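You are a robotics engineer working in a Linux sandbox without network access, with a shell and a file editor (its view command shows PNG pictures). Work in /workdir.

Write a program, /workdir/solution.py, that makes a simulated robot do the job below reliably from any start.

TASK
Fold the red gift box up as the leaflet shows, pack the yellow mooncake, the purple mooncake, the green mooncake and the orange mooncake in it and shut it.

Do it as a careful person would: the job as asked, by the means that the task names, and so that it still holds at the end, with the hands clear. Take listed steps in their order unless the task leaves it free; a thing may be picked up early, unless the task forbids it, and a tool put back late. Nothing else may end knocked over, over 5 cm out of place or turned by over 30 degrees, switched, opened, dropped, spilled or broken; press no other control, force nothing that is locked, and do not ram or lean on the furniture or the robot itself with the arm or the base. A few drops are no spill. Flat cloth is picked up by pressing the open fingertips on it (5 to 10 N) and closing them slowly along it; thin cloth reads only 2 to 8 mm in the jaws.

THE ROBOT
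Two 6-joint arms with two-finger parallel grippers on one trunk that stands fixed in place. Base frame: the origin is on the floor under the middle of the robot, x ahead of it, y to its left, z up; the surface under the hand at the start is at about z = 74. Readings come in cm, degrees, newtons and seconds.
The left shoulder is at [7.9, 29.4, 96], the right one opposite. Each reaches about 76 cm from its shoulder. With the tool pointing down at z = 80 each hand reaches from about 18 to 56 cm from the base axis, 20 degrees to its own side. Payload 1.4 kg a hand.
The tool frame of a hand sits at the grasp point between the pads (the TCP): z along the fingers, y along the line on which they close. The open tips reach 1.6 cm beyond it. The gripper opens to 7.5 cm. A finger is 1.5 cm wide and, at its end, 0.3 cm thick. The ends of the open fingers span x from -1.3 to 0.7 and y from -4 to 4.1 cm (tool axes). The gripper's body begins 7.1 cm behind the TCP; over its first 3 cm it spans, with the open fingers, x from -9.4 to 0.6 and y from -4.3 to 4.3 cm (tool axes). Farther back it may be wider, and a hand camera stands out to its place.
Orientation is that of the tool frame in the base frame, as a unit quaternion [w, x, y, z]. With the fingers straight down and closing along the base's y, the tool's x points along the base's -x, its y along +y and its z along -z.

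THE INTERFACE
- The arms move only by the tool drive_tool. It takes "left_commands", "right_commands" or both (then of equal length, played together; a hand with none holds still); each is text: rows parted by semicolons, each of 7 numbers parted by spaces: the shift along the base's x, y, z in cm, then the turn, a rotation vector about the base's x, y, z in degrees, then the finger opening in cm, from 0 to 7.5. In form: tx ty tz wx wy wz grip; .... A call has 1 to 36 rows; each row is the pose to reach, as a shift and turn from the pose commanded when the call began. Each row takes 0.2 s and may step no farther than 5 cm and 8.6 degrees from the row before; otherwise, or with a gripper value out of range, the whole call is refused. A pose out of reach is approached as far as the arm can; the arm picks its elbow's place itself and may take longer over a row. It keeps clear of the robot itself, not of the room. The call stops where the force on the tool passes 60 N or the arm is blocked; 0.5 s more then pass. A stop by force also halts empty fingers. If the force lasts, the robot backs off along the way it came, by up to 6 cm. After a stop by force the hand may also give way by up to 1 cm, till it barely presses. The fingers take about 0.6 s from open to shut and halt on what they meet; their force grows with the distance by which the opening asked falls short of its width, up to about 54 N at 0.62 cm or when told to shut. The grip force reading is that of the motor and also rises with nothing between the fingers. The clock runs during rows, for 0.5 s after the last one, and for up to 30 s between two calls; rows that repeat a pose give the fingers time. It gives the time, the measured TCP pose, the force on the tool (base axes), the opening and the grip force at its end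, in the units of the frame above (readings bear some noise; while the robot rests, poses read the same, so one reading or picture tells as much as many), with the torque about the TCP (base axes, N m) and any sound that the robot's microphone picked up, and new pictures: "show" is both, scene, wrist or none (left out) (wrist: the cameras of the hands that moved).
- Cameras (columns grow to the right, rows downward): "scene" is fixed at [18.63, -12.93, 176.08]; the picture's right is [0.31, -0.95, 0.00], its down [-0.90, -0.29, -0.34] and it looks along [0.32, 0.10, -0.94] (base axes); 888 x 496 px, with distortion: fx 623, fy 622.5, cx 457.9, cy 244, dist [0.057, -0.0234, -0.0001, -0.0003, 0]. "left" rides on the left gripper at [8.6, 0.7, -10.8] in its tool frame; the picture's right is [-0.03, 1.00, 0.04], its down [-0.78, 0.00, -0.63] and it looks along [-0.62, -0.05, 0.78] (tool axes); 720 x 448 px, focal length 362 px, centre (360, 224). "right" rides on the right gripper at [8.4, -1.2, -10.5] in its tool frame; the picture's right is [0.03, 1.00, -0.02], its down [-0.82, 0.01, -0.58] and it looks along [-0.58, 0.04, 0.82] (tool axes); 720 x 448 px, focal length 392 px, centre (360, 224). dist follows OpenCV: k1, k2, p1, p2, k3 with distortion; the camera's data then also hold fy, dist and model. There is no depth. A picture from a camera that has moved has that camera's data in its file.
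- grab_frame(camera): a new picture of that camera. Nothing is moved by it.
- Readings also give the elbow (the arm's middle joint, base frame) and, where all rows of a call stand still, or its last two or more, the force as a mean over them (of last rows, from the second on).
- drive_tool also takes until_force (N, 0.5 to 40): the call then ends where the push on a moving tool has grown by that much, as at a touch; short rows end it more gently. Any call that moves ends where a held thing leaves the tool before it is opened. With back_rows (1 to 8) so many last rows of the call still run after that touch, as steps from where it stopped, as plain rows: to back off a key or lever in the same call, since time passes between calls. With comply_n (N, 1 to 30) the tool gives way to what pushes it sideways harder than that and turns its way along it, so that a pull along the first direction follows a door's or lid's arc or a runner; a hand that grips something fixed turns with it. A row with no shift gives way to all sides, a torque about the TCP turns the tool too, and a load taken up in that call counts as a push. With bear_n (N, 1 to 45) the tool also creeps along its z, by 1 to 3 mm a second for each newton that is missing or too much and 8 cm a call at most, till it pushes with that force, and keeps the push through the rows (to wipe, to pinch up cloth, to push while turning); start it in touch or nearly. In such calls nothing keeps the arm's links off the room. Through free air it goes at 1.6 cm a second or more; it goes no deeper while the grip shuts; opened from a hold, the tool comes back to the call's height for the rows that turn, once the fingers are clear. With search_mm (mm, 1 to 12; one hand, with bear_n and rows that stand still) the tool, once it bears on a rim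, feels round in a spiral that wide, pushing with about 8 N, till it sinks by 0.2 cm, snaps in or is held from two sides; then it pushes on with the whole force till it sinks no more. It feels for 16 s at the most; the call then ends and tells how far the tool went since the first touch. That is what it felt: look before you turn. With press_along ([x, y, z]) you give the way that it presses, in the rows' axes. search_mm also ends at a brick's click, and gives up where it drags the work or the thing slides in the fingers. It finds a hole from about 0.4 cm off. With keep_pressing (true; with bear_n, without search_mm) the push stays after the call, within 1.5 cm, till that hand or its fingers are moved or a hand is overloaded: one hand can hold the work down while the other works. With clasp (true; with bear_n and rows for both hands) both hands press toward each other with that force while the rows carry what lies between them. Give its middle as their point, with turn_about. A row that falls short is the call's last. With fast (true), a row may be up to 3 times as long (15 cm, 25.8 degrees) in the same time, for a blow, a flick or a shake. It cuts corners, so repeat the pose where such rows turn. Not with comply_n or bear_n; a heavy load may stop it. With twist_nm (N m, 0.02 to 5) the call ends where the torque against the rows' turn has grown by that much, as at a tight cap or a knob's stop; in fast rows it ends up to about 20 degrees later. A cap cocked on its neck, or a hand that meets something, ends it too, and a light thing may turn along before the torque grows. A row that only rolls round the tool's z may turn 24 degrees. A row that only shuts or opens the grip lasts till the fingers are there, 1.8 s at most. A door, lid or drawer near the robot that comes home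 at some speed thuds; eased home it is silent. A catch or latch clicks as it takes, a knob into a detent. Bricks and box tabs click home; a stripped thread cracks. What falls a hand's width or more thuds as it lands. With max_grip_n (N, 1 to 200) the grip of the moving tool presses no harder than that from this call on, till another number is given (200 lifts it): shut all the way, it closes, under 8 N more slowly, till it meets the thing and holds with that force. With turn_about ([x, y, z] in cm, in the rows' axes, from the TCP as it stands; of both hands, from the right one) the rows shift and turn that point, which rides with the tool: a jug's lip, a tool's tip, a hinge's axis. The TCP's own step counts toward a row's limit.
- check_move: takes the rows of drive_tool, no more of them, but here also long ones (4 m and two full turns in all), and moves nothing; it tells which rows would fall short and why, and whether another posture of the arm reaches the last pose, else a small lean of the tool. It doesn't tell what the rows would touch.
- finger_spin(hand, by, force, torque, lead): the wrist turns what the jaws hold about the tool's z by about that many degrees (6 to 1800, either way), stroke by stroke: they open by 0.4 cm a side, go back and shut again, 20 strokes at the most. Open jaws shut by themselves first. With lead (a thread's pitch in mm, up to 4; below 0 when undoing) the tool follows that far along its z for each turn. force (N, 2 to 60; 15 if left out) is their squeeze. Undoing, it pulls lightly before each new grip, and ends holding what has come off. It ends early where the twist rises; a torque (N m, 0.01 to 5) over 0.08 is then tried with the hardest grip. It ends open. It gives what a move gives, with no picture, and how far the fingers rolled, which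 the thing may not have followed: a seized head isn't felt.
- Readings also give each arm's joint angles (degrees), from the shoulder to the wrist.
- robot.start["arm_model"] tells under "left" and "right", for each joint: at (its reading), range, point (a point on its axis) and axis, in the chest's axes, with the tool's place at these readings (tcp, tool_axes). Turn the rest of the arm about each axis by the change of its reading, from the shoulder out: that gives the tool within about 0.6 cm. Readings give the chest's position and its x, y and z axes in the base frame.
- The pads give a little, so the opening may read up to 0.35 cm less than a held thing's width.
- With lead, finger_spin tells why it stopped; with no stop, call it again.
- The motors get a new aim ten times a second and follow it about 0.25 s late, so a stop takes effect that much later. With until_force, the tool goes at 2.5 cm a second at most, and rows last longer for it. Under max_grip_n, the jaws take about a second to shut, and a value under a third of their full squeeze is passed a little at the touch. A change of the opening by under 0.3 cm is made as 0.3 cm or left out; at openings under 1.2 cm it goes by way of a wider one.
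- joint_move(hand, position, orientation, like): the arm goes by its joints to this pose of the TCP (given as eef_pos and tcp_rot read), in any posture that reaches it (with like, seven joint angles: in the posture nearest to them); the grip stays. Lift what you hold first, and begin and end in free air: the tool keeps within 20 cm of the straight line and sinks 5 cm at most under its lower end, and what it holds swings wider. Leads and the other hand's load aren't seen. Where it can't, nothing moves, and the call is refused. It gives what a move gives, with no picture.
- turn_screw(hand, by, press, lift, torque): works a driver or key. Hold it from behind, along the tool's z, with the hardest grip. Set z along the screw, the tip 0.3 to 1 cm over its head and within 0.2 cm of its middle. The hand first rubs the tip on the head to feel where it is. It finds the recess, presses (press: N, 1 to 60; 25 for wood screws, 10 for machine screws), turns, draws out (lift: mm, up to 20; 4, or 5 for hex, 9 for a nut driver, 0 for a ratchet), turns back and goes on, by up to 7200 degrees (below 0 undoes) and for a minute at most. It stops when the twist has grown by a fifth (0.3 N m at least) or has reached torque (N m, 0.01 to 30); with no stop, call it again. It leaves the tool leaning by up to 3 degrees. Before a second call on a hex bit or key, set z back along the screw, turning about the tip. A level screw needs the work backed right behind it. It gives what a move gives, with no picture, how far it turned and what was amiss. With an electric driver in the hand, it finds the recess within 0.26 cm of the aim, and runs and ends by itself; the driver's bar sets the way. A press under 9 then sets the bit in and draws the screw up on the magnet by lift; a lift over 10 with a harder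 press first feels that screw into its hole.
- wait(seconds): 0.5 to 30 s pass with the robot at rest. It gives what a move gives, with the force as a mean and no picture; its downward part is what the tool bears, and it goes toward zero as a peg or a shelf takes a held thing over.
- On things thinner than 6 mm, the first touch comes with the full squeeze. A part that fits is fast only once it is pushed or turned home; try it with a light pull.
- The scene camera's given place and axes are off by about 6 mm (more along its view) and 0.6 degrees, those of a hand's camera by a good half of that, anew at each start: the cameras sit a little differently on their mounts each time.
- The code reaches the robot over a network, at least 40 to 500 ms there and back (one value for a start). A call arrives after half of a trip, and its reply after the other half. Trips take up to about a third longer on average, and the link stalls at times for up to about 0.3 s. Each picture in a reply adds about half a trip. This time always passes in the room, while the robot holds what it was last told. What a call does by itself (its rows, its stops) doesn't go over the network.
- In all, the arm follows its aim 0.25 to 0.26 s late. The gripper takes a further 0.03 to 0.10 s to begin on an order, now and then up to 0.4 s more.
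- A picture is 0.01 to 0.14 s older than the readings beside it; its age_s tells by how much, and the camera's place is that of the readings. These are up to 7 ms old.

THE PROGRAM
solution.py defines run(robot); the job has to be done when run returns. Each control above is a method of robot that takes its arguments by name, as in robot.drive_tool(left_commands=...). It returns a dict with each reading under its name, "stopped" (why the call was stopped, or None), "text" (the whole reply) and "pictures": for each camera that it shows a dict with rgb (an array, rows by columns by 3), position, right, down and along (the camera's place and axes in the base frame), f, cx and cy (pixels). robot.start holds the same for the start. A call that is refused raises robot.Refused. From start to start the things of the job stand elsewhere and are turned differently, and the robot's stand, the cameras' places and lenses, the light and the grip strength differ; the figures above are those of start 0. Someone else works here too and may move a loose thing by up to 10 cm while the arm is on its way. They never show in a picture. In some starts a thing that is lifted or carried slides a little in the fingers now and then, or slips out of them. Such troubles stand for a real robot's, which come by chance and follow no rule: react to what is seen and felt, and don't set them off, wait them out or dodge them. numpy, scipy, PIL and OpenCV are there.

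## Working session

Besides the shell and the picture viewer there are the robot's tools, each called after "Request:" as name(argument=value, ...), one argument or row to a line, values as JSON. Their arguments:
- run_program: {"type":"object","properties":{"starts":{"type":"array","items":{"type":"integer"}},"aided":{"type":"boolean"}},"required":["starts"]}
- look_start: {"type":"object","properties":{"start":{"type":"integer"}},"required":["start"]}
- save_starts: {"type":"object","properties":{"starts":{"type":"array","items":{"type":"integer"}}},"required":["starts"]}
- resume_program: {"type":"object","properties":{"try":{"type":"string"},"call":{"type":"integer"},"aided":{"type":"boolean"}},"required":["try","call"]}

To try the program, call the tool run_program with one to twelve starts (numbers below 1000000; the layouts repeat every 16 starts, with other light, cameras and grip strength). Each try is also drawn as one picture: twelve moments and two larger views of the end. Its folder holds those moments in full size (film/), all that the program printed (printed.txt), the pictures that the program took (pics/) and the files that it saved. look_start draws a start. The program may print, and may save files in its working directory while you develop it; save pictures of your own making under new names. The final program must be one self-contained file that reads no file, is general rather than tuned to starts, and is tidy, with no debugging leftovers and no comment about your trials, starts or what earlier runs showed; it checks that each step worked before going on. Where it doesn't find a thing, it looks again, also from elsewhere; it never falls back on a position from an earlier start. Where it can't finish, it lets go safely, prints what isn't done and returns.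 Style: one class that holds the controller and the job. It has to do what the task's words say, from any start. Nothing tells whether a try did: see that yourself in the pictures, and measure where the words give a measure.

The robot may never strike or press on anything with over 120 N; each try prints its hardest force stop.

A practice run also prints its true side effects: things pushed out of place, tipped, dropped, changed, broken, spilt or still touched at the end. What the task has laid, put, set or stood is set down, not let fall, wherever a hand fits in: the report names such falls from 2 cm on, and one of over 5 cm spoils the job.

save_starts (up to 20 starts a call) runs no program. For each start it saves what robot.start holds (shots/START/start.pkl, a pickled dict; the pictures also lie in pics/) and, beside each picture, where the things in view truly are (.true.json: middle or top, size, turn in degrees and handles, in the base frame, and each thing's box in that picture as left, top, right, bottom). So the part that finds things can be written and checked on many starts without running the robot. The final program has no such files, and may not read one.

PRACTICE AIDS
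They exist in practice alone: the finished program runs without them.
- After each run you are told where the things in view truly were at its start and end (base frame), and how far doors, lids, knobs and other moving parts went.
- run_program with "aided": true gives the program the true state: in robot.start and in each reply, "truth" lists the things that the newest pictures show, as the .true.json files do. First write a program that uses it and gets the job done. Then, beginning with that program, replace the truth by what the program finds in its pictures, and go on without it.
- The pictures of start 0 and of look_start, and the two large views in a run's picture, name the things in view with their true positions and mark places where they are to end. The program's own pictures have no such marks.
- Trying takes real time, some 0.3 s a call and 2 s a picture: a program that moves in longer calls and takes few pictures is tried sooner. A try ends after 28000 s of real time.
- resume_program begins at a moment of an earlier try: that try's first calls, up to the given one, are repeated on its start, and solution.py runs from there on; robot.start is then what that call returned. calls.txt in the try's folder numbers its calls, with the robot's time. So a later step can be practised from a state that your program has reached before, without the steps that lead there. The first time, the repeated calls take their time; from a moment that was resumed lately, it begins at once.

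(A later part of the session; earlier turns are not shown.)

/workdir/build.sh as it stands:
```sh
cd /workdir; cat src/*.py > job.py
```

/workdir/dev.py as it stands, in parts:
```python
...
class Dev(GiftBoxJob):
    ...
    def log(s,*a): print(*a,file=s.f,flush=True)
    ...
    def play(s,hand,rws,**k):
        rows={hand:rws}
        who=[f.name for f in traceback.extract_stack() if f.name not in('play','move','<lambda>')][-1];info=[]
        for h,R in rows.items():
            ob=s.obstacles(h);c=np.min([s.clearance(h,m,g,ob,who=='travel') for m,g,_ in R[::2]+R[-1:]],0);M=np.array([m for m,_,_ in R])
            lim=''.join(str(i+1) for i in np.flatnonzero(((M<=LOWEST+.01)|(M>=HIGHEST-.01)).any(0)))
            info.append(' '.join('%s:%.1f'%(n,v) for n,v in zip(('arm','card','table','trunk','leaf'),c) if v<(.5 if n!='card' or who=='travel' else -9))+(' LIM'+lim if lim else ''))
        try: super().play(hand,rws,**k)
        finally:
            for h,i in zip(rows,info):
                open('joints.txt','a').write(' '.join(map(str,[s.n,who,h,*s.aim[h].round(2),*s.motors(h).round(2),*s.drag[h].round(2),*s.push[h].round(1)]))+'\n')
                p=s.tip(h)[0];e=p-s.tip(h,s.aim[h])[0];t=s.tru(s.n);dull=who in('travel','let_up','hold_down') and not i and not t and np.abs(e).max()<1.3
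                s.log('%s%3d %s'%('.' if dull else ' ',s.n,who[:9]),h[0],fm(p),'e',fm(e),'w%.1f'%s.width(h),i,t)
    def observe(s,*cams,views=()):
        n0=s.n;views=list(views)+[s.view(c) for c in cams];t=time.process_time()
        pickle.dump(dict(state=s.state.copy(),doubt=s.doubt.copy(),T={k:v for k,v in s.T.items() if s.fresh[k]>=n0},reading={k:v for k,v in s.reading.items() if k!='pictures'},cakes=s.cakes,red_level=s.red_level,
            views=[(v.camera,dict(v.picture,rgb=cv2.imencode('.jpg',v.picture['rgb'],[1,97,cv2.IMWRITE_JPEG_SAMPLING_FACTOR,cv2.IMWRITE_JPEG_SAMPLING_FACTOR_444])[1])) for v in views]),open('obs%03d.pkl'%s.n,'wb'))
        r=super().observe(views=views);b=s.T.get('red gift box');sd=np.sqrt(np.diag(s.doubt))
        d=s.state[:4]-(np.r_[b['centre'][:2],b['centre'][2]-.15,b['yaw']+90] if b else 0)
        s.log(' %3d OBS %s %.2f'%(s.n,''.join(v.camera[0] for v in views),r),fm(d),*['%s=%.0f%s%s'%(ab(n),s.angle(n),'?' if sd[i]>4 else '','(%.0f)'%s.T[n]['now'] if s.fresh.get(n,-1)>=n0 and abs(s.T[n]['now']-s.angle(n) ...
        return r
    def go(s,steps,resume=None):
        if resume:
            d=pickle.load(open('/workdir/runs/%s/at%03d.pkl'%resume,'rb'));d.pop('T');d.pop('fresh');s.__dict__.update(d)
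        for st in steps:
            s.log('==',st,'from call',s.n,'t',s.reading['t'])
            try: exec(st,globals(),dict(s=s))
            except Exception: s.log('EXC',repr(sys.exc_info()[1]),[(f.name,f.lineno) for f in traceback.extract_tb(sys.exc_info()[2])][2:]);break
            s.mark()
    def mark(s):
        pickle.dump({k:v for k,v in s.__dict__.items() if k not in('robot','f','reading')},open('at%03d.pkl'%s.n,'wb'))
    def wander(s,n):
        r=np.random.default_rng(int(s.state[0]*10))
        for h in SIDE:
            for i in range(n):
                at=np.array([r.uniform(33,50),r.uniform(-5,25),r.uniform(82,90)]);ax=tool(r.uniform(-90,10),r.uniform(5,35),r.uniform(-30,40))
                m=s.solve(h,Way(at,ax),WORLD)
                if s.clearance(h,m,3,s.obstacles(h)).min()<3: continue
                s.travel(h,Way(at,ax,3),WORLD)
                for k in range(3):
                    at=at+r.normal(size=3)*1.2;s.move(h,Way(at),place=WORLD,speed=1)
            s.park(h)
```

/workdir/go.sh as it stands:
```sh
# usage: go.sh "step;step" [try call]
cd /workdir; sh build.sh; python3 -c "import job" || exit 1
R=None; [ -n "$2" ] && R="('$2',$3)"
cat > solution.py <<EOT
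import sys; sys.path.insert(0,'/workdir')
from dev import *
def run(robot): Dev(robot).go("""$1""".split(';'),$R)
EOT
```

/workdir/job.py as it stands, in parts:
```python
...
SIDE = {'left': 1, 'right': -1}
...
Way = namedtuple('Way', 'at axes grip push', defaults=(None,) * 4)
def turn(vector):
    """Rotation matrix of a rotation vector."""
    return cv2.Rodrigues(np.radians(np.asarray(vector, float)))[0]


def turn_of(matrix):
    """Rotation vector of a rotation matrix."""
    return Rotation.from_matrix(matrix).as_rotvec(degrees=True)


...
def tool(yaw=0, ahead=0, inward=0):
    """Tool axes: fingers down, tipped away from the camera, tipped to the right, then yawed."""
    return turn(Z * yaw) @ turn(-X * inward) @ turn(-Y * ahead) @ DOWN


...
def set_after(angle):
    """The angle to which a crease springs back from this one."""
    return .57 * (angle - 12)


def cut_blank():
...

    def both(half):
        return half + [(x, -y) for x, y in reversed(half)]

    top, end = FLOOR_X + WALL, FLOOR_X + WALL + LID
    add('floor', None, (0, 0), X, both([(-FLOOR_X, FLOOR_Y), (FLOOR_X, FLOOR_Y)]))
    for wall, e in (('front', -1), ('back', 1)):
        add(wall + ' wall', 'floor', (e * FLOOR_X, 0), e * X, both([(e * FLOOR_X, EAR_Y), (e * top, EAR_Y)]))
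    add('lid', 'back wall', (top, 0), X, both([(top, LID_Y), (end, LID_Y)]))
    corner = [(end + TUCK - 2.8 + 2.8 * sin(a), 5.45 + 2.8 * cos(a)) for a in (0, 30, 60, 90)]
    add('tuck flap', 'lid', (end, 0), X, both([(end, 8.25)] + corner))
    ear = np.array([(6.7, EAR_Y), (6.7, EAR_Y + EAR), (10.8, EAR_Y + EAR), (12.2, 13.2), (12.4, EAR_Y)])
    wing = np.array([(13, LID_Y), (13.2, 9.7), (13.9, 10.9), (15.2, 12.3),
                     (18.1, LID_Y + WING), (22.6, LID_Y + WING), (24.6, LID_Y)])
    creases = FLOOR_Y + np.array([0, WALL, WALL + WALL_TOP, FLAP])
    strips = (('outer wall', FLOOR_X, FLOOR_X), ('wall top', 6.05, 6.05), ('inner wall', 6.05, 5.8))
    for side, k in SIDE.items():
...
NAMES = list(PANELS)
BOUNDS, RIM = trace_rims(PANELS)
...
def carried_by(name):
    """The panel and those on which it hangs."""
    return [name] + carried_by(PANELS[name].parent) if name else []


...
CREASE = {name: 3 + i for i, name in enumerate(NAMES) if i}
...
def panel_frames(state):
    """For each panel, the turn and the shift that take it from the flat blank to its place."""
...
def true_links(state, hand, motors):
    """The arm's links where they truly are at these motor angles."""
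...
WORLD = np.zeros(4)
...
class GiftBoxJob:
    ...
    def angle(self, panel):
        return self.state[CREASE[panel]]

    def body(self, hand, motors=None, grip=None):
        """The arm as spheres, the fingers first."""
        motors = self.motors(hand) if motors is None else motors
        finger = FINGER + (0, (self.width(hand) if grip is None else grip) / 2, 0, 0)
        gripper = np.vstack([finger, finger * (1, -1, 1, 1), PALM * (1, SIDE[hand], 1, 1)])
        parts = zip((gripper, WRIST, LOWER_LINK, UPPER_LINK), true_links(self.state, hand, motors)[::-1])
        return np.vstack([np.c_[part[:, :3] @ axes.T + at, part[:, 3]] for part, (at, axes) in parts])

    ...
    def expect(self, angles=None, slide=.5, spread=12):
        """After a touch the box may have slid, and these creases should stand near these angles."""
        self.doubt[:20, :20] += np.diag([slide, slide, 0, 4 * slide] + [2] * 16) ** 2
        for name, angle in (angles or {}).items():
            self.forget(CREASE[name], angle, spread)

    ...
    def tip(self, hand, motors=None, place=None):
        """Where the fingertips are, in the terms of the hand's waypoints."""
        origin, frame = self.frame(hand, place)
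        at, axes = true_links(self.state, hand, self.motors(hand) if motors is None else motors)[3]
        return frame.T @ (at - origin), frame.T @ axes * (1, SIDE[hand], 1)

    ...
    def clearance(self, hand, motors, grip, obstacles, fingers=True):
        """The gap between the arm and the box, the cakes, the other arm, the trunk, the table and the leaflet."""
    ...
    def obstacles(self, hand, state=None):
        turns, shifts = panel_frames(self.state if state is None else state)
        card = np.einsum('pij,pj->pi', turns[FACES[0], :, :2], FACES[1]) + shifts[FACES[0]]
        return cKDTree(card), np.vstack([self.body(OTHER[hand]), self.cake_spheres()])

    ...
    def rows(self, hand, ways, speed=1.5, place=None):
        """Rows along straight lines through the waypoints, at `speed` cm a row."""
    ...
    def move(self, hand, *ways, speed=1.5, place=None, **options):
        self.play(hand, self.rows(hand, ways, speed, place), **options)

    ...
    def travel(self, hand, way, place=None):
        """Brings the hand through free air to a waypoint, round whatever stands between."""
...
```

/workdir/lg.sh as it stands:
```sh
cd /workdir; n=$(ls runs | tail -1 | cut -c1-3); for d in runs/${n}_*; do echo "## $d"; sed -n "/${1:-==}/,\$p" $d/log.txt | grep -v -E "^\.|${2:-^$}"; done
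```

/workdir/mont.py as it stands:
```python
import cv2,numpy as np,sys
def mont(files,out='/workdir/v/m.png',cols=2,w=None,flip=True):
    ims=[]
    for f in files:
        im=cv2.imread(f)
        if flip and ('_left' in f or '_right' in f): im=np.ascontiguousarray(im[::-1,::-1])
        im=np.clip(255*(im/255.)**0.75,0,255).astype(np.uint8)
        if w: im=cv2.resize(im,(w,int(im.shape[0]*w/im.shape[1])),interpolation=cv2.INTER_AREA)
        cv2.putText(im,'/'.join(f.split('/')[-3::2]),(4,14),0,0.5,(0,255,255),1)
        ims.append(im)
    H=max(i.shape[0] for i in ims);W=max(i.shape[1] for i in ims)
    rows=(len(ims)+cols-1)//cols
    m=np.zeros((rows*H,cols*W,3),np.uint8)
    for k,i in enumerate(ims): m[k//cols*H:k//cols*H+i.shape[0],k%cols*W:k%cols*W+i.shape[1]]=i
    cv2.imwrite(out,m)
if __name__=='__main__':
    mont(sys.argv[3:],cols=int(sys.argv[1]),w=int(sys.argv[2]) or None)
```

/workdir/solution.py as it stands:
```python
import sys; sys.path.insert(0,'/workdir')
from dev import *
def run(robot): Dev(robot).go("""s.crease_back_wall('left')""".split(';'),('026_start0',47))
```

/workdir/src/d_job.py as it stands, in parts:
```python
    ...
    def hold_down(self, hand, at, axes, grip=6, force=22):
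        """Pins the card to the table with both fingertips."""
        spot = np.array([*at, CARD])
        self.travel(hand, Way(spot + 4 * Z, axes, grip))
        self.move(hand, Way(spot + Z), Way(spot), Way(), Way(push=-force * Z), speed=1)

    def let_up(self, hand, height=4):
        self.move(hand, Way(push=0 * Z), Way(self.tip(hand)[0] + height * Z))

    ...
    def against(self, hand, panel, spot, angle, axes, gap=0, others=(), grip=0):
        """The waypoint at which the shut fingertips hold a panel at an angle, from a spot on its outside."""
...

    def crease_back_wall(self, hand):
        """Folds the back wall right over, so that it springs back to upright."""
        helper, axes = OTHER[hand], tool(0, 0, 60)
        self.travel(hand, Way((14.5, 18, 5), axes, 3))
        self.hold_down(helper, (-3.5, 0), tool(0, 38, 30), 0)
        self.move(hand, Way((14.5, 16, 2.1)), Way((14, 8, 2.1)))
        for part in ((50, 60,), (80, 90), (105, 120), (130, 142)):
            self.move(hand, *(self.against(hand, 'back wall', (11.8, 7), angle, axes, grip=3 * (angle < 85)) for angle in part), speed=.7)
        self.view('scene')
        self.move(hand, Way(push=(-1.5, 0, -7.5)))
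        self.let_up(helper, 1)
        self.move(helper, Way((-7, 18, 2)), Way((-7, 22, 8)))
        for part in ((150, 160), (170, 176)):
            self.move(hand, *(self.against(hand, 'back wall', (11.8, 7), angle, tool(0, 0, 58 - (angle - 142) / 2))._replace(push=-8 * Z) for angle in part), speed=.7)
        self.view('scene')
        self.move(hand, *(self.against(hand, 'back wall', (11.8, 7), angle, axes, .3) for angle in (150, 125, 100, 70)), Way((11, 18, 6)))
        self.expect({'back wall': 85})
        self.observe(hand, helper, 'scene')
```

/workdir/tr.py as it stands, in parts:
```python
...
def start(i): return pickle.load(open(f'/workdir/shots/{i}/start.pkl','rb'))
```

```bash
cd /workdir && sh lg.sh == settle;  python3 mont.py 2 700 $(ls runs/028_start0/pics/*scene.png | tail -3 | head -2)
```

```text
## runs/028_start0
== s.crease_back_wall('left') from call 47 t 88.8
  48 travel l 14.4,17.9,4.8 e -0.1,-0.1,-0.2 w3.0  LIM34 
  51 crease_ba l 13.8,8.8,1.7 e -0.2,0.8,-0.4 w3.0  llw=38
  52 crease_ba l 10.2,8.4,3.3 e 0.4,0.5,0.2 w3.0  bw=58 llw=33
  53 crease_ba l 6.8,7.5,5.2 e -0.3,0.5,-0.4 w0.0  bw=90 llw=21
  54 crease_ba l 4.2,7.0,4.8 e -0.2,0.2,-0.4 w0.0  bw=118
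  55 crease_ba l 3.8,7.0,4.5 e 1.0,0.2,0.6 w0.0  bw=124 lid=-10
  57 crease_ba l 4.2,7.1,4.0 e 1.3,0.3,0.1 w0.0  
  58 let_up r -3.9,-0.0,0.8 e 0.2,-0.5,0.5 w0.0  box(37.2 4.0 74.2 16 t0) bw=74 lid=-0
  59 crease_ba r -6.1,22.0,8.8 e 0.9,-0.0,0.8 w0.0  box(36.8 3.6 74.2 18 t0) bw=69
  60 crease_ba l 0.9,8.0,0.0 e -1.0,1.3,-2.4 w0.0  box(36.3 3.1 74.2 21 t0)
  61 crease_ba l 0.9,8.0,-0.0 e -0.3,1.3,-1.0 w0.0  box(36.0 2.3 74.2 22 t0)
  63 crease_ba l 11.3,17.9,6.2 e 0.3,-0.1,0.2 w0.0  
  66 OBS lrs 0.18 4.9,2.2,-0.2,-18.6 bw=85? llw=21 2.3s
```

View /workdir/v/m.png

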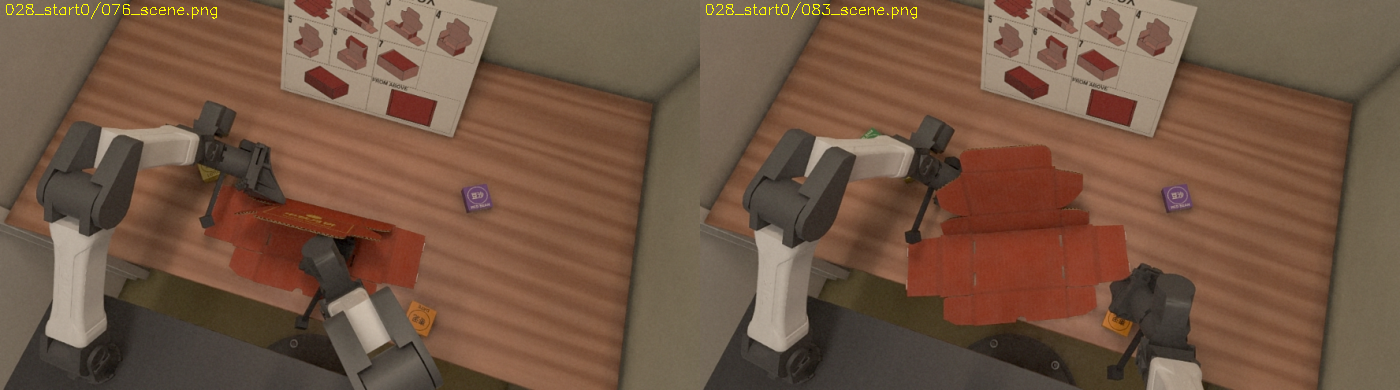

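```bash
cd /workdir && cat > sim.py <<'E'
from job import *
import traceback,tr
np.set_printoptions(suppress=True,linewidth=220,precision=1)
def fm(v): return ','.join('%.1f'%x for x in v)
class R: pass
class Sim(GiftBoxJob):
    def __init__(s,place=(44,0,74,0),**ang):
        r=R();r.start=tr.start(0);s.aim=None;r.Refused=KeyError
        super().__init__(r);s.state[:4]=place;s.first_place=s.state[:4].copy();s.warn=[];s.set(**ang)
        for h in SIDE: s.aim[h]=s.solve(h,Way((33,34,97),tool(0,15)),WORLD)
    def set(s,**ang):
        for n,i in CREASE.items():
            a=''.join(x[0] for x in n.split()) if n!='lid' else 'lid'
            if a in ang: s.state[i]=ang[a]
            if n[:4] in('left','righ') and a[1:] in ang: s.state[i]=ang[a[1:]]
    def motors(s,h): return s.aim[h] if s.aim else super().motors(h)
    def width(s,h): return s.grip[h]
    def put(s,h,way,tips=False):
        m=s.solve(h,way);s.aim[h]=m;s.grip[h]=way.grip if way.grip is not None else s.grip[h];at,ax=s.tip(h)
        c=s.clearance(h,m,s.grip[h],s.obstacles(h),tips)
        return np.r_[np.linalg.norm(at-way.at),np.linalg.norm(turn_of(ax@way.axes.T)),c]
    def gaps(s,h,skip=2.0):
        "gap of the hand (without the last cm of the fingers) to each panel"
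        b=s.body(h);tip,ax=true_links(s.state,h,s.aim[h])[3];b=b[(b[:,:3]-tip)@ax[:,2]<-skip]
        T,S=panel_frames(s.state);o={}
        for i,n in enumerate(NAMES):
            l=(b[:,:3]-S[i])@T[i];out=np.maximum((BOUNDS[i,:,:2]@l[:,:2].T-BOUNDS[i,:,2:]).max(0),0)
            o[n]=(np.hypot(out,l[:,2]-.15)-.15-b[:,3]).min()
        return o
    def near(s,h,lim=.3,skip=2.0): return ' '.join('%s:%.1f'%(''.join(x[0] for x in n.split()),g) for n,g in s.gaps(h,skip).items() if g<lim)
    def solve(s,h,way,place=None):
        m=super().solve(h,way,place);at,ax=s.tip(h,m,place)
        s.miss=np.maximum(getattr(s,'miss',0),[np.linalg.norm(at-way.at),np.linalg.norm(turn_of(ax@way.axes.T))]);return m
    def play(s,h,rows,**k):
        who='>'.join(f.name for f in traceback.extract_stack() if f.name not in('play','move','<module>','<lambda>','attempt'))
        ob=s.obstacles(h);c=np.min([s.clearance(h,m,g,ob,who.endswith('travel')) for m,g,_ in rows[::2]+rows[-1:]],0)
        w=' '.join('%s:%.1f'%(n,v) for n,v in zip(('arm','card','table','trunk','leaf'),c) if v<(.3 if n!='card' or who.endswith('travel') else -9))
        if s.miss[0]>.3 or s.miss[1]>5: w+=' miss %.1fcm %.0fdeg'%tuple(s.miss)
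        if w: s.warn.append('%s %s %s'%(who,h[0],w))
        s.miss=np.zeros(2);s.aim[h],s.grip[h],s.push[h]=rows[-1]
    def settle(s,h): pass
    def view(s,*a): pass
    def observe(s,*a,**k): s.doubt=np.diag(np.minimum(np.diag(s.doubt),1));return .9
E
cat > t8.py <<'E'
from sim import *
s=Sim((41,4.8,74,2))
for at,ax,g in (((-2.5,2),(-45,28),6),((-2.5,3),(-60,35),6),((-2.5,3),(-80,35),6),((-3,3),(-20,35),6),((-3,3),(0,35),7),((-3.5,0),(0,38,30),0),((-1.5,17.7),(-90,35),7.5),((-1.5,17.7),(-90,25),7.5),((-1.5,19),(-75,25),7.5)):
    s.set(bw=0);r=s.put('right',Way(np.r_[at,.3],tool(*ax),g))
    for a in range(80,181,2):
        s.set(bw=a);n={k:v for k,v in s.gaps('right').items() if v<0 and 'back wall' in carried_by(k)}
        if n: break
    print(at,ax,r,a,list(n))
E
python3 t8.py
```

```text
(-2.5, 2) (-45, 28) [ 0.   0.  21.9  5.5  5.8 11.  26.6] 100 ['tuck flap']
(-2.5, 3) (-60, 35) [ 0.   0.  25.8  3.8  4.  13.8 27.4] 100 ['tuck flap']
(-2.5, 3) (-80, 35) [ 0.   0.  26.6  3.8  4.  13.6 25.5] 94 ['tuck flap']
(-3, 3) (-20, 35) [ 0.   0.  21.6  5.   4.   6.  28.8] 110 ['tuck flap']
(-3, 3) (0, 35) [ 0.   0.  19.1  5.7  4.   4.5 30.1] 112 ['tuck flap']
(-3.5, 0) (0, 38, 30) [ 0.   0.  25.8  3.7  2.1  3.7 31.1] 116 ['tuck flap']
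(-1.5, 17.7) (-90, 35) [ 0.   0.  40.9  6.5  4.  14.1 21.5] 104 ['right lid wing']
(-1.5, 17.7) (-90, 25) [ 0.   0.  39.4  7.2  6.6 14.1 21.6] 102 ['right lid wing']
(-1.5, 19) (-75, 25) [ 0.   0.  39.7  7.2  6.6 14.4 22.7] 122 ['right lid wing']
```

```bash
cd /workdir && cat > t8.py <<'E'
from sim import *
for place in ((41,4.8,74,2),(45,0,74,0),(45,-5,74,-20),(45,10,74,20)):
  s=Sim(place);print(place)
  for at,ax,g in (((-3,3),(-10,33),6),((-3,19.3),(0,20),6.5),((-3,19.3),(0,30),6.5),((-2,20),(-40,25),7.5),((-2,20.5),(-60,30),7.5),((-1.5,21.5),(-90,30),7.5)):
    s.set(bw=0);r=s.put('right',Way(np.r_[at,.3],tool(*ax),g));G=[]
    for a in range(60,181,3):
        s.set(bw=a);G.append(min((v,a,k) for k,v in s.gaps('right').items() if 'back wall' in carried_by(k)))
    print('  ',at,ax,r[[0,1,4,5]],next((g[1:] for g in G if g[0]<0),'ok %.1f'%min(G)[0]))
E
python3 t8.py
```

```text
(41, 4.8, 74, 2)
   (-3, 3) (-10, 33) [0.  0.  4.6 5.2] (111, 'tuck flap')
   (-3, 19.3) (0, 20) [0.  0.  7.7 7.1] (129, 'right lid wing')
   (-3, 19.3) (0, 30) [0.  0.  5.3 5.7] (117, 'right lid wing')
   (-2, 20) (-40, 25) [ 0.   0.   6.6 11.5] (120, 'right lid wing')
   (-2, 20.5) (-60, 30) [ 0.   0.   5.3 14.8] (135, 'right lid wing')
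   (-1.5, 21.5) (-90, 30) [ 0.   0.   5.3 14.2] ok 2.4
(45, 0, 74, 0)
   (-3, 3) (-10, 33) [0.  0.  4.6 9. ] (108, 'tuck flap')
   (-3, 19.3) (0, 20) [ 0.   0.   7.7 10.4] (129, 'right lid wing')
   (-3, 19.3) (0, 30) [0.  0.  5.3 9. ] (117, 'right lid wing')
   (-2, 20) (-40, 25) [ 0.   0.   6.6 14.5] (120, 'right lid wing')
   (-2, 20.5) (-60, 30) [ 0.   0.   5.3 14.5] (135, 'right lid wing')
   (-1.5, 21.5) (-90, 30) [ 0.   0.   5.3 13.8] ok 2.4
(45, -5, 74, -20)
   (-3, 3) (-10, 33) [0.  0.  4.6 7.8] (114, 'tuck flap')
   (-3, 19.3) (0, 20) [0.  0.  7.7 4.4] (129, 'right lid wing')
   (-3, 19.3) (0, 30) [0.  0.  5.3 3.1] (117, 'right lid wing')
   (-2, 20) (-40, 25) [0.  0.  6.6 5.1] (120, 'right lid wing')
   (-2, 20.5) (-60, 30) [0.  0.  5.3 7.1] (135, 'right lid wing')
   (-1.5, 21.5) (-90, 30) [ 0.   0.   5.3 12.8] ok 2.4
(45, 10, 74, 20)
   (-3, 3) (-10, 33) [ 0.   0.   4.6 12.3] (105, 'tuck flap')
   (-3, 19.3) (0, 20) [ 0.   0.   7.7 12.6] (129, 'right lid wing')
   (-3, 19.3) (0, 30) [ 0.   0.   5.3 13.4] (117, 'right lid wing')
   (-2, 20) (-40, 25) [ 0.   0.   6.6 12.6] (120, 'right lid wing')
   (-2, 20.5) (-60, 30) [ 0.   0.   5.3 12.4] (135, 'right lid wing')
   (-1.5, 21.5) (-90, 30) [ 0.   0.   5.3 10.6] ok 2.4
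```

```bash
cd /workdir && python3 - <<'E'
s=open('src/d_job.py').read()
s=s[:s.index("    def crease_back_wall")]
s+='''    def push_back_wall(self, hand, angle):
        """Reaches in behind the half-raised back wall and folds it this far."""
        helper, start = OTHER[hand], self.angle('back wall')

        def behind(angle, gap=0):
            return self.against(hand, 'back wall', (11.6, 7), angle, tool(0, 0, min(60, 125 - angle / 2)), gap,
                                grip=3 * (angle < 85))

        entry = np.array([14, 8, 2.1]) if start < 45 else behind(start, 1.5).at
        self.travel(hand, Way(entry + (0, 10, 3), behind(0).axes, 3))
        if angle < 110:
            self.hold_down(helper, (-3, 3), tool(-10, 33), 6)
        else:
            self.hold_down(helper, (-1, 21), tool(-90, 30), 7.5, 35)
        self.move(hand, Way(entry + 8 * Y), Way(entry))
        for part in np.array_split(np.linspace(max(50, start), angle, 12), 4):
            self.move(hand, *map(behind, part), speed=.7)
        self.view('scene')
        self.move(hand, *(behind(a, .3)._replace(grip=0) for a in np.linspace(angle - 15, set_after(angle) - 20, 6)))
        self.move(hand, Way(self.tip(hand)[0] + (1, 11, 2)))
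        self.expect({'back wall': set_after(angle)})
        self.observe(hand, helper, 'scene')
        self.let_up(helper)
'''
open('src/d_job.py','w').write(s)
E
sh go.sh "s.push_back_wall('left',105);s.push_back_wall('left',174)" 026_start0 47
```

```text
(no output)
```

Request:
resume_program(
  try="026_start0",
  call=47,
  aided=true,
)

```text
start 0: the program ran to its end; ended at 146 s after 30 calls; force stops 0; side effects: none; picture: runs/029_start0/film.png
truly, at the start (base frame, cm): red gift box middle [41.1, 4.8, 74.2], turned -88.0 degrees; yellow mooncake middle [48.2, 31.4, 75.2], turned -49.0 degrees; red gift box inside top [41.5, 4.8, 74.3], turned -88.0 degrees; purple mooncake middle [59.1, -26.0, 75.2], turned -62.0 degrees; green mooncake middle [50.6, 41.9, 75.2], turned 158.0 degrees; orange mooncake middle [30.7, -20.9, 75.2], turned 83.0 degrees; red gift box right front ear middle [32.0, -7.8, 74.2], turned to -0.0 degrees (shut 90.0, open 0.0); red gift box front wall middle [31.6, 4.5, 74.2], turned to 0.0 degrees (shut 90.0, open 0.0); red gift box left front ear middle [31.3, 16.9, 74.2], turned to -0.0 degrees (shut 90.0, open 0.0); red gift box left wall top middle [40.6, 21.3, 74.2], turned to 0.0 degrees (shut 90.0, open 0.0); red gift box left outer wall middle [40.7, 17.8, 74.2], turned to 0.0 degrees (shut 90.0, open 0.0); red gift box left inner wall middle [40.5, 24.7, 74.2], turned to 0.0 degrees (shut 90.0, open 0.0); red gift box right outer wall middle [41.5, -8.2, 74.2], turned to 0.0 degrees (shut 90.0, open 0.0); red gift box right wall top middle [41.6, -11.7, 74.2], turned to 0.0 degrees (shut 90.0, open 0.0); red gift box right inner wall middle [41.7, -15.1, 74.2], turned to 0.0 degrees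 (shut 90.0, open 0.0); red gift box left back ear middle [50.1, 17.4, 74.2], turned to 0.0 degrees (shut 90.0, open 0.0)
truly, at the end (base frame, cm): red gift box middle [39.9, 4.9, 74.2], turned -85.0 degrees; yellow mooncake middle [47.7, 29.4, 75.2], turned -52.0 degrees; red gift box inside top [40.3, 4.9, 74.3], turned -85.0 degrees; purple mooncake middle [59.1, -26.0, 75.2], turned -62.0 degrees; green mooncake middle [50.6, 41.9, 75.2], turned 158.0 degrees; orange mooncake middle [30.7, -20.9, 75.2], turned 83.0 degrees; red gift box right inner wall middle [41.7, -14.9, 74.2], turned to 0.2 degrees (shut 90.0, open 0.0); red gift box right wall top middle [41.4, -11.5, 74.2], turned to -0.3 degrees (shut 90.0, open 0.0); red gift box left back ear middle [46.3, 17.9, 77.0], turned to -1.3 degrees (shut 90.0, open 0.0); red gift box right outer wall middle [41.1, -8.0, 74.2], turned to 0.0 degrees (shut 90.0, open 0.0); red gift box left lid wing middle [49.0, 16.7, 86.3], turned to 18.6 degrees (shut 90.0, open 0.0); red gift box right front ear middle [31.6, -8.3, 74.3], turned to 1.3 degrees (shut 90.0, open 0.0); red gift box left inner wall middle [38.1, 24.7, 74.2], turned to -0.3 degrees (shut 90.0, open 0.0); red gift box right back ear middle [48.5, -6.7, 77.0], turned to -1.3 degrees (shut 90.0, open 0.0); red gift box left wall top middle [38.4, 21.3, 74.2], turned to -0.2 degrees (shut 90.0, open 0.0); red gift box left outer wall middle [38.7, 17.9, 74.2], turned to 0.3 degrees (shut 90.0, open 0.0)
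truly, parts that move: red gift box right front ear turns from 90 (shut) to 0 (open) degrees: -0 at the start, -0 to 1.4 on the way, 1.3 at the end; red gift box front wall turns from 90 (shut) to 0 (open) degrees: 0 at the start, 0 to 0 on the way, 0 at the end; red gift box left front ear turns from 90 (shut) to 0 (open) degrees: -0 at the start, -0 to -0 on the way, -0 at the end; red gift box left wall top turns from 90 (shut) to 0 (open) degrees: 0 at the start, -0.7 to 0 on the way, -0.2 at the end; red gift box left outer wall turns from 90 (shut) to 0 (open) degrees: 0 at the start, -2.8 to 0.3 on the way, 0.3 at the end; red gift box left inner wall turns from 90 (shut) to 0 (open) degrees: 0 at the start, -0.3 to 0 on the way, -0.3 at the end; red gift box right outer wall turns from 90 (shut) to 0 (open) degrees: 0 at the start, 0 to 2.1 on the way, 0 at the end; red gift box right wall top turns from 90 (shut) to 0 (open) degrees: 0 at the start, -0.3 to 0.7 on the way, -0.3 at the end
```

```bash
cd /workdir && sh lg.sh == settle
```

```text
## runs/029_start0
== s.push_back_wall('left',105) from call 47 t 88.8
  48 travel l 14.3,18.1,5.6 e 0.3,0.1,0.5 w3.0  LIM4 
  51 push_back l 13.7,8.7,1.7 e -0.3,0.7,-0.4 w3.0  llw=36
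  52 push_back l 10.2,8.3,3.4 e 0.4,0.4,0.4 w3.0  bw=60 llw=32
  53 push_back l 8.6,8.3,4.0 e 0.1,0.5,0.4 w3.0  bw=75 llw=21
  54 push_back l 7.0,7.5,5.0 e -0.2,0.5,-0.4 w0.0  bw=90
  55 push_back l 5.3,7.0,5.0 e -0.5,0.1,-0.4 w0.0  bw=108
  57 push_back l 11.5,8.0,1.0 e -0.1,0.0,0.0 w0.0  bw=46
  58 push_back l 12.8,19.1,3.2 e 0.3,0.1,0.2 w0.0  
  61 OBS lrs 0.82 -0.1,-0.5,-0.2,-0.1 bw=47 llw=21 row=-6(0) riw=3 0.2s
== s.push_back_wall('left',174) from call 62 t 116.5
  66 push_back l 11.9,8.4,1.6 e 0.2,0.5,0.4 w3.0  yel(47.6 29.3 75.4 -51 t3)
  67 push_back l 8.4,8.0,3.5 e -0.3,0.1,-0.1 w3.0  bw=77 llw=19 low=-3
  68 push_back l 5.7,7.5,4.7 e 0.0,0.6,-0.7 w0.0  box(40.1 4.9 74.9 5 t3) yel(47.7 29.4 75.2 -52 t0) bw=96 row=2
  69 push_back l 2.7,7.0,3.4 e -0.4,0.2,-0.6 w0.0  box(39.9 4.9 74.2 5 t0) bw=134 row=0 low=0
  70 push_back l 3.6,6.6,2.0 e 2.2,-0.1,0.9 w0.0  bw=137 lbe=-3 rbe=-3
  72 push_back l 9.0,7.9,3.4 e -0.0,0.0,-0.0 w0.0  bw=70
  73 push_back l 10.3,18.9,5.8 e 0.3,-0.0,0.3 w0.0  
  76 OBS lrs 0.83 -0.2,-0.5,-0.1,-0.2 fw=-5 bw=69 llw=19 row=-7(0) riw=3(0) 0.2s
```

```bash
cd /workdir && cat >> dev.py <<'E'
    def t1(s):
        hand='left'
        def behind(angle, extra=0):
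            w=s.against(hand, 'back wall', (12, 7), angle, tool(0, 0, min(60, 125 - angle / 2)),grip=3 * (angle < 85))
            return w._replace(push=w.push+extra*turn(-Y*angle)[:,2])
        s.move(hand,Way((10,8,3.5),grip=3),*[behind(a) for a in (75,84,90,100,110,120,130,136)],speed=.7)
        for a,f in ((140,3),(142,6),(144,10),(146,15),(148,20)): s.move(hand,behind(a,f),speed=.5)
        s.move(hand,behind(130),behind(110),behind(90),behind(60))
E
sed -i 's/^            s.mark()$/            s.mark()/' dev.py; python3 - <<'E'
s=open('/workdir/dev.py').read()
s=s.replace("""'%.1fs'%(time.process_time()-t))
""","""'%.1fs'%(time.process_time()-t))
        s.mark()
""")
open('/workdir/dev.py','w').write(s)
E
sh go.sh "s.hold_down('right',(-1,21),tool(-90,30),7.5,40);s.t1()" 029_start0 77
```

```text
(no output)
```

Request:
resume_program(
  try="029_start0",
  call=77,
  aided=true,
)

```text
start 0: the program ran to its end; ended at 167 s after 9 calls; force stops 0; side effects: moon box right inner is still touched; picture: runs/030_start0/film.png
truly, at the start (base frame, cm): red gift box middle [41.1, 4.8, 74.2], turned -88.0 degrees; yellow mooncake middle [48.2, 31.4, 75.2], turned -49.0 degrees; red gift box inside top [41.5, 4.8, 74.3], turned -88.0 degrees; purple mooncake middle [59.1, -26.0, 75.2], turned -62.0 degrees; green mooncake middle [50.6, 41.9, 75.2], turned 158.0 degrees; orange mooncake middle [30.7, -20.9, 75.2], turned 83.0 degrees; red gift box right front ear middle [32.0, -7.8, 74.2], turned to -0.0 degrees (shut 90.0, open 0.0); red gift box front wall middle [31.6, 4.5, 74.2], turned to 0.0 degrees (shut 90.0, open 0.0); red gift box left front ear middle [31.3, 16.9, 74.2], turned to -0.0 degrees (shut 90.0, open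 0.0); red gift box left wall top middle [40.6, 21.3, 74.2], turned to 0.0 degrees (shut 90.0, open 0.0); red gift box left outer wall middle [40.7, 17.8, 74.2], turned to 0.0 degrees (shut 90.0, open 0.0); red gift box left inner wall middle [40.5, 24.7, 74.2], turned to 0.0 degrees (shut 90.0, open 0.0); red gift box right outer wall middle [41.5, -8.2, 74.2], turned to 0.0 degrees (shut 90.0, open 0.0); red gift box right wall top middle [41.6, -11.7, 74.2], turned to 0.0 degrees (shut 90.0, open 0.0); red gift box right inner wall middle [41.7, -15.1, 74.2], turned to 0.0 degrees (shut 90.0, open 0.0); red gift box left back ear middle [50.1, 17.4, 74.2], turned to 0.0 degrees (shut 90.0, open 0.0)
truly, at the end (base frame, cm): red gift box middle [38.9, 5.0, 74.2], turned -82.0 degrees; yellow mooncake middle [47.7, 29.4, 75.2], turned -52.0 degrees; red gift box inside top [39.3, 5.0, 74.3], turned -82.0 degrees; purple mooncake middle [59.1, -26.0, 75.2], turned -62.0 degrees; green mooncake middle [50.6, 41.9, 75.2], turned 158.0 degrees; orange mooncake middle [30.7, -20.9, 75.2], turned 83.0 degrees; red gift box right inner wall middle [41.5, -14.8, 74.2], turned to 0.3 degrees (shut 90.0, open 0.0); red gift box left back ear middle [44.5, 18.1, 77.2], turned to -10.9 degrees (shut 90.0, open 0.0); red gift box right wall top middle [41.1, -11.4, 74.2], turned to -0.3 degrees (shut 90.0, open 0.0); red gift box right outer wall middle [40.6, -7.9, 74.2], turned to -0.0 degrees (shut 90.0, open 0.0); red gift box left lid wing middle [44.1, 16.7, 86.9], turned to 19.5 degrees (shut 90.0, open 0.0); red gift box back wall middle [45.6, 5.8, 77.3], turned to 84.8 degrees (shut 90.0, open 0.0); red gift box right front ear middle [31.2, -8.5, 74.3], turned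 to 1.3 degrees (shut 90.0, open 0.0); red gift box lid middle [46.3, 5.9, 86.7], turned to 1.0 degrees (shut 90.0, open 0.0); red gift box left outer wall middle [37.2, 17.9, 74.2], turned to 0.3 degrees (shut 90.0, open 0.0); red gift box right back ear middle [47.7, -6.3, 77.2], turned to -10.8 degrees (shut 90.0, open 0.0)
truly, parts that move: red gift box right front ear turns from 90 (shut) to 0 (open) degrees: -0 at the start, -0 to 1.3 on the way, 1.3 at the end; red gift box front wall turns from 90 (shut) to 0 (open) degrees: 0 at the start, 0 to 0 on the way, 0 at the end; red gift box left front ear turns from 90 (shut) to 0 (open) degrees: -0 at the start, -0 to -0 on the way, -0 at the end; red gift box left wall top turns from 90 (shut) to 0 (open) degrees: 0 at the start, -0.7 to 0 on the way, -0 at the end; red gift box left outer wall turns from 90 (shut) to 0 (open) degrees: 0 at the start, -2.8 to 0.3 on the way, 0.3 at the end; red gift box left inner wall turns from 90 (shut) to 0 (open) degrees: 0 at the start, -0.3 to 0 on the way, -0.3 at the end; red gift box right outer wall turns from 90 (shut) to 0 (open) degrees: 0 at the start, 0 to 2.1 on the way, -0 at the end; red gift box right wall top turns from 90 (shut) to 0 (open) degrees: 0 at the start, -0.3 to 0.7 on the way, -0.3 at the end
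```

```bash
cd /workdir && sh lg.sh == settle
```

```text
## runs/030_start0
== s.hold_down('right',(-1,21),tool(-90,30),7.5,40) from call 77 t 145.6
== s.t1() from call 79 t 151.2
  80 t1 l 2.7,6.8,4.3 e -0.4,0.0,-0.2 w0.0  bw=136
  81 t1 l 2.4,6.9,4.0 e -0.4,0.1,-0.1 w0.0  bw=139
  82 t1 l 2.0,6.9,3.9 e -0.7,0.1,-0.2 w0.0  lbe=-8 rbe=-8 bw=141
  83 t1 l 1.5,6.9,3.5 e -1.1,0.1,-0.4 w0.0  lbe=-13 rbe=-13 bw=143
  84 t1 l 0.8,7.0,3.3 e -1.6,0.2,-0.4 w0.0  box(39.5 4.9 74.2 6 t0) lbe=-19 rbe=-19 bw=146 lid=1
  85 t1 l -0.1,7.0,3.1 e -2.4,0.3,-0.4 w0.0  box(39.0 5.0 74.2 7 t0) lbe=-25 rbe=-25 bw=148
  86 t1 l 10.0,7.9,3.6 e 0.1,-0.1,0.2 w3.0  lbe=-11 rbe=-11 bw=85
```

```bash
cd /workdir && python3 - <<'E'
s=open('dev.py').read()
s=s[:s.index("    def wander")]
s+='''    def t1(s):
        hand='left'
        def behind(angle): return s.against(hand, 'back wall', (11.6, 7), angle, tool(0, 0, 60))
        s.move(hand,Way((12.5,18,1.6)),Way((12,7.5,1.6)))
        for n,w in ((1,0),(3,0),(1,4),(1,25)):
            for i in range(n):
                s.move(hand,*[behind(a) for a in (60,75,90,105,120)],speed=1)
                if w: s.robot.wait(seconds=w);s.log('wait',w,s.T['back wall']['now'])
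                s.move(hand,behind(105),behind(90),behind(60),behind(40))
                s.log('rest',s.T['back wall']['now'])
'''
open('dev.py','w').write(s)
E
sh go.sh "s.hold_down('right',(-1,21),tool(-90,30),7.5,40);s.t1()" 029_start0 62
```

```text
(no output)
```

Request:
resume_program(
  try="029_start0",
  call=62,
  aided=true,
)

```text
start 0: the program ran to its end; ended at 185 s after 17 calls; force stops 0; side effects: moon box right inner is still touched; picture: runs/031_start0/film.png
truly, at the start (base frame, cm): red gift box middle [41.1, 4.8, 74.2], turned -88.0 degrees; yellow mooncake middle [48.2, 31.4, 75.2], turned -49.0 degrees; red gift box inside top [41.5, 4.8, 74.3], turned -88.0 degrees; purple mooncake middle [59.1, -26.0, 75.2], turned -62.0 degrees; green mooncake middle [50.6, 41.9, 75.2], turned 158.0 degrees; orange mooncake middle [30.7, -20.9, 75.2], turned 83.0 degrees; red gift box right front ear middle [32.0, -7.8, 74.2], turned to -0.0 degrees (shut 90.0, open 0.0); red gift box front wall middle [31.6, 4.5, 74.2], turned to 0.0 degrees (shut 90.0, open 0.0); red gift box left front ear middle [31.3, 16.9, 74.2], turned to -0.0 degrees (shut 90.0, open 0.0); red gift box left wall top middle [40.6, 21.3, 74.2], turned to 0.0 degrees (shut 90.0, open 0.0); red gift box left outer wall middle [40.7, 17.8, 74.2], turned to 0.0 degrees (shut 90.0, open 0.0); red gift box left inner wall middle [40.5, 24.7, 74.2], turned to 0.0 degrees (shut 90.0, open 0.0); red gift box right outer wall middle [41.5, -8.2, 74.2], turned to 0.0 degrees (shut 90.0, open 0.0); red gift box right wall top middle [41.6, -11.7, 74.2], turned to 0.0 degrees (shut 90.0, open 0.0); red gift box right inner wall middle [41.7, -15.1,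 74.2], turned to 0.0 degrees (shut 90.0, open 0.0); red gift box left back ear middle [50.1, 17.4, 74.2], turned to 0.0 degrees (shut 90.0, open 0.0)
truly, at the end (base frame, cm): red gift box middle [40.4, 4.9, 74.2], turned -86.0 degrees; yellow mooncake middle [47.6, 30.9, 75.2], turned -54.0 degrees; red gift box inside top [40.8, 4.9, 74.3], turned -86.0 degrees; purple mooncake middle [59.1, -26.0, 75.2], turned -62.0 degrees; green mooncake middle [50.6, 41.9, 75.2], turned 158.0 degrees; orange mooncake middle [30.7, -20.9, 75.2], turned 83.0 degrees; red gift box right inner wall middle [41.8, -15.0, 74.2], turned to 0.3 degrees (shut 90.0, open 0.0); red gift box left back ear middle [46.8, 17.7, 77.1], turned to 0.4 degrees (shut 90.0, open 0.0); red gift box right wall top middle [41.5, -11.6, 74.2], turned to -0.3 degrees (shut 90.0, open 0.0); red gift box right outer wall middle [41.3, -8.1, 74.2], turned to 0.0 degrees (shut 90.0, open 0.0); red gift box left lid wing middle [48.9, 16.4, 86.6], turned to 20.8 degrees (shut 90.0, open 0.0); red gift box back wall middle [47.7, 5.4, 77.2], turned to 72.9 degrees (shut 90.0, open 0.0); red gift box lid middle [50.4, 5.6, 86.2], turned to 0.5 degrees (shut 90.0, open 0.0); red gift box right front ear middle [31.8, -8.1, 74.3], turned to 1.3 degrees (shut 90.0, open 0.0); red gift box right back ear middle [48.5, -7.0, 77.1], turned to 0.0 degrees (shut 90.0, open 0.0); red gift box left outer wall middle [39.5, 17.8, 74.2], turned to 0.0 degrees (shut 90.0, open 0.0)
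truly, parts that move: red gift box right front ear turns from 90 (shut) to 0 (open) degrees: -0 at the start, -0 to 1.3 on the way, 1.3 at the end; red gift box front wall turns from 90 (shut) to 0 (open) degrees: 0 at the start, 0 to 0 on the way, 0 at the end; red gift box left front ear turns from 90 (shut) to 0 (open) degrees: -0 at the start, -0 to -0 on the way, -0 at the end; red gift box left wall top turns from 90 (shut) to 0 (open) degrees: 0 at the start, 0 to 0.1 on the way, 0.1 at the end; red gift box left outer wall turns from 90 (shut) to 0 (open) degrees: 0 at the start, 0 to 0.1 on the way, 0 at the end; red gift box left inner wall turns from 90 (shut) to 0 (open) degrees: 0 at the start, 0 to 0 on the way, -0 at the end; red gift box right outer wall turns from 90 (shut) to 0 (open) degrees: 0 at the start, 0 to 0.7 on the way, 0 at the end; red gift box right wall top turns from 90 (shut) to 0 (open) degrees: 0 at the start, -0.3 to 0 on the way, -0.3 at the end
```

```bash
cd /workdir && sh lg.sh == settle
```

```text
## runs/031_start0
== s.hold_down('right',(-1,21),tool(-90,30),7.5,40) from call 62 t 116.5
== s.t1() from call 64 t 124.8
  65 t1 l 11.8,7.4,1.5 e -0.2,-0.1,-0.1 w0.0  yel(47.6 30.9 75.2 -54 t0) bw=44
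  66 t1 l 3.8,7.0,4.3 e -0.7,0.2,-0.7 w0.0  box(40.4 4.9 74.2 4 t0) bw=124
  67 t1 l 11.0,7.2,2.9 e -0.1,0.0,-0.1 w0.0  bw=59 lid=0
rest 59.4
  68 t1 l 3.5,7.0,4.4 e -1.0,0.1,-0.7 w0.0  bw=126
  69 t1 l 10.8,7.2,2.9 e -0.2,0.0,-0.1 w0.0  bw=60
rest 59.8
  70 t1 l 3.5,6.9,4.3 e -1.1,0.1,-0.8 w0.0  bw=126
  71 t1 l 10.8,7.2,3.0 e -0.3,0.0,-0.1 w0.0  bw=61
rest 61.0
  72 t1 l 3.4,6.9,4.3 e -1.1,0.1,-0.7 w0.0  bw=127
  73 t1 l 11.0,7.3,3.0 e -0.1,0.1,-0.0 w0.0  bw=63
rest 63.3
  74 t1 l 3.4,7.0,4.2 e -1.1,0.2,-0.8 w0.0  bw=128
wait 4 128.2
  76 t1 l 10.8,7.2,2.9 e -0.3,-0.0,-0.2 w0.0  bw=70
rest 70.2
  77 t1 l 3.2,6.9,4.3 e -1.3,0.0,-0.7 w0.0  bw=130
wait 25 129.8
  79 t1 l 10.8,7.2,3.0 e -0.3,0.1,-0.1 w0.0  bw=73
rest 72.9
```

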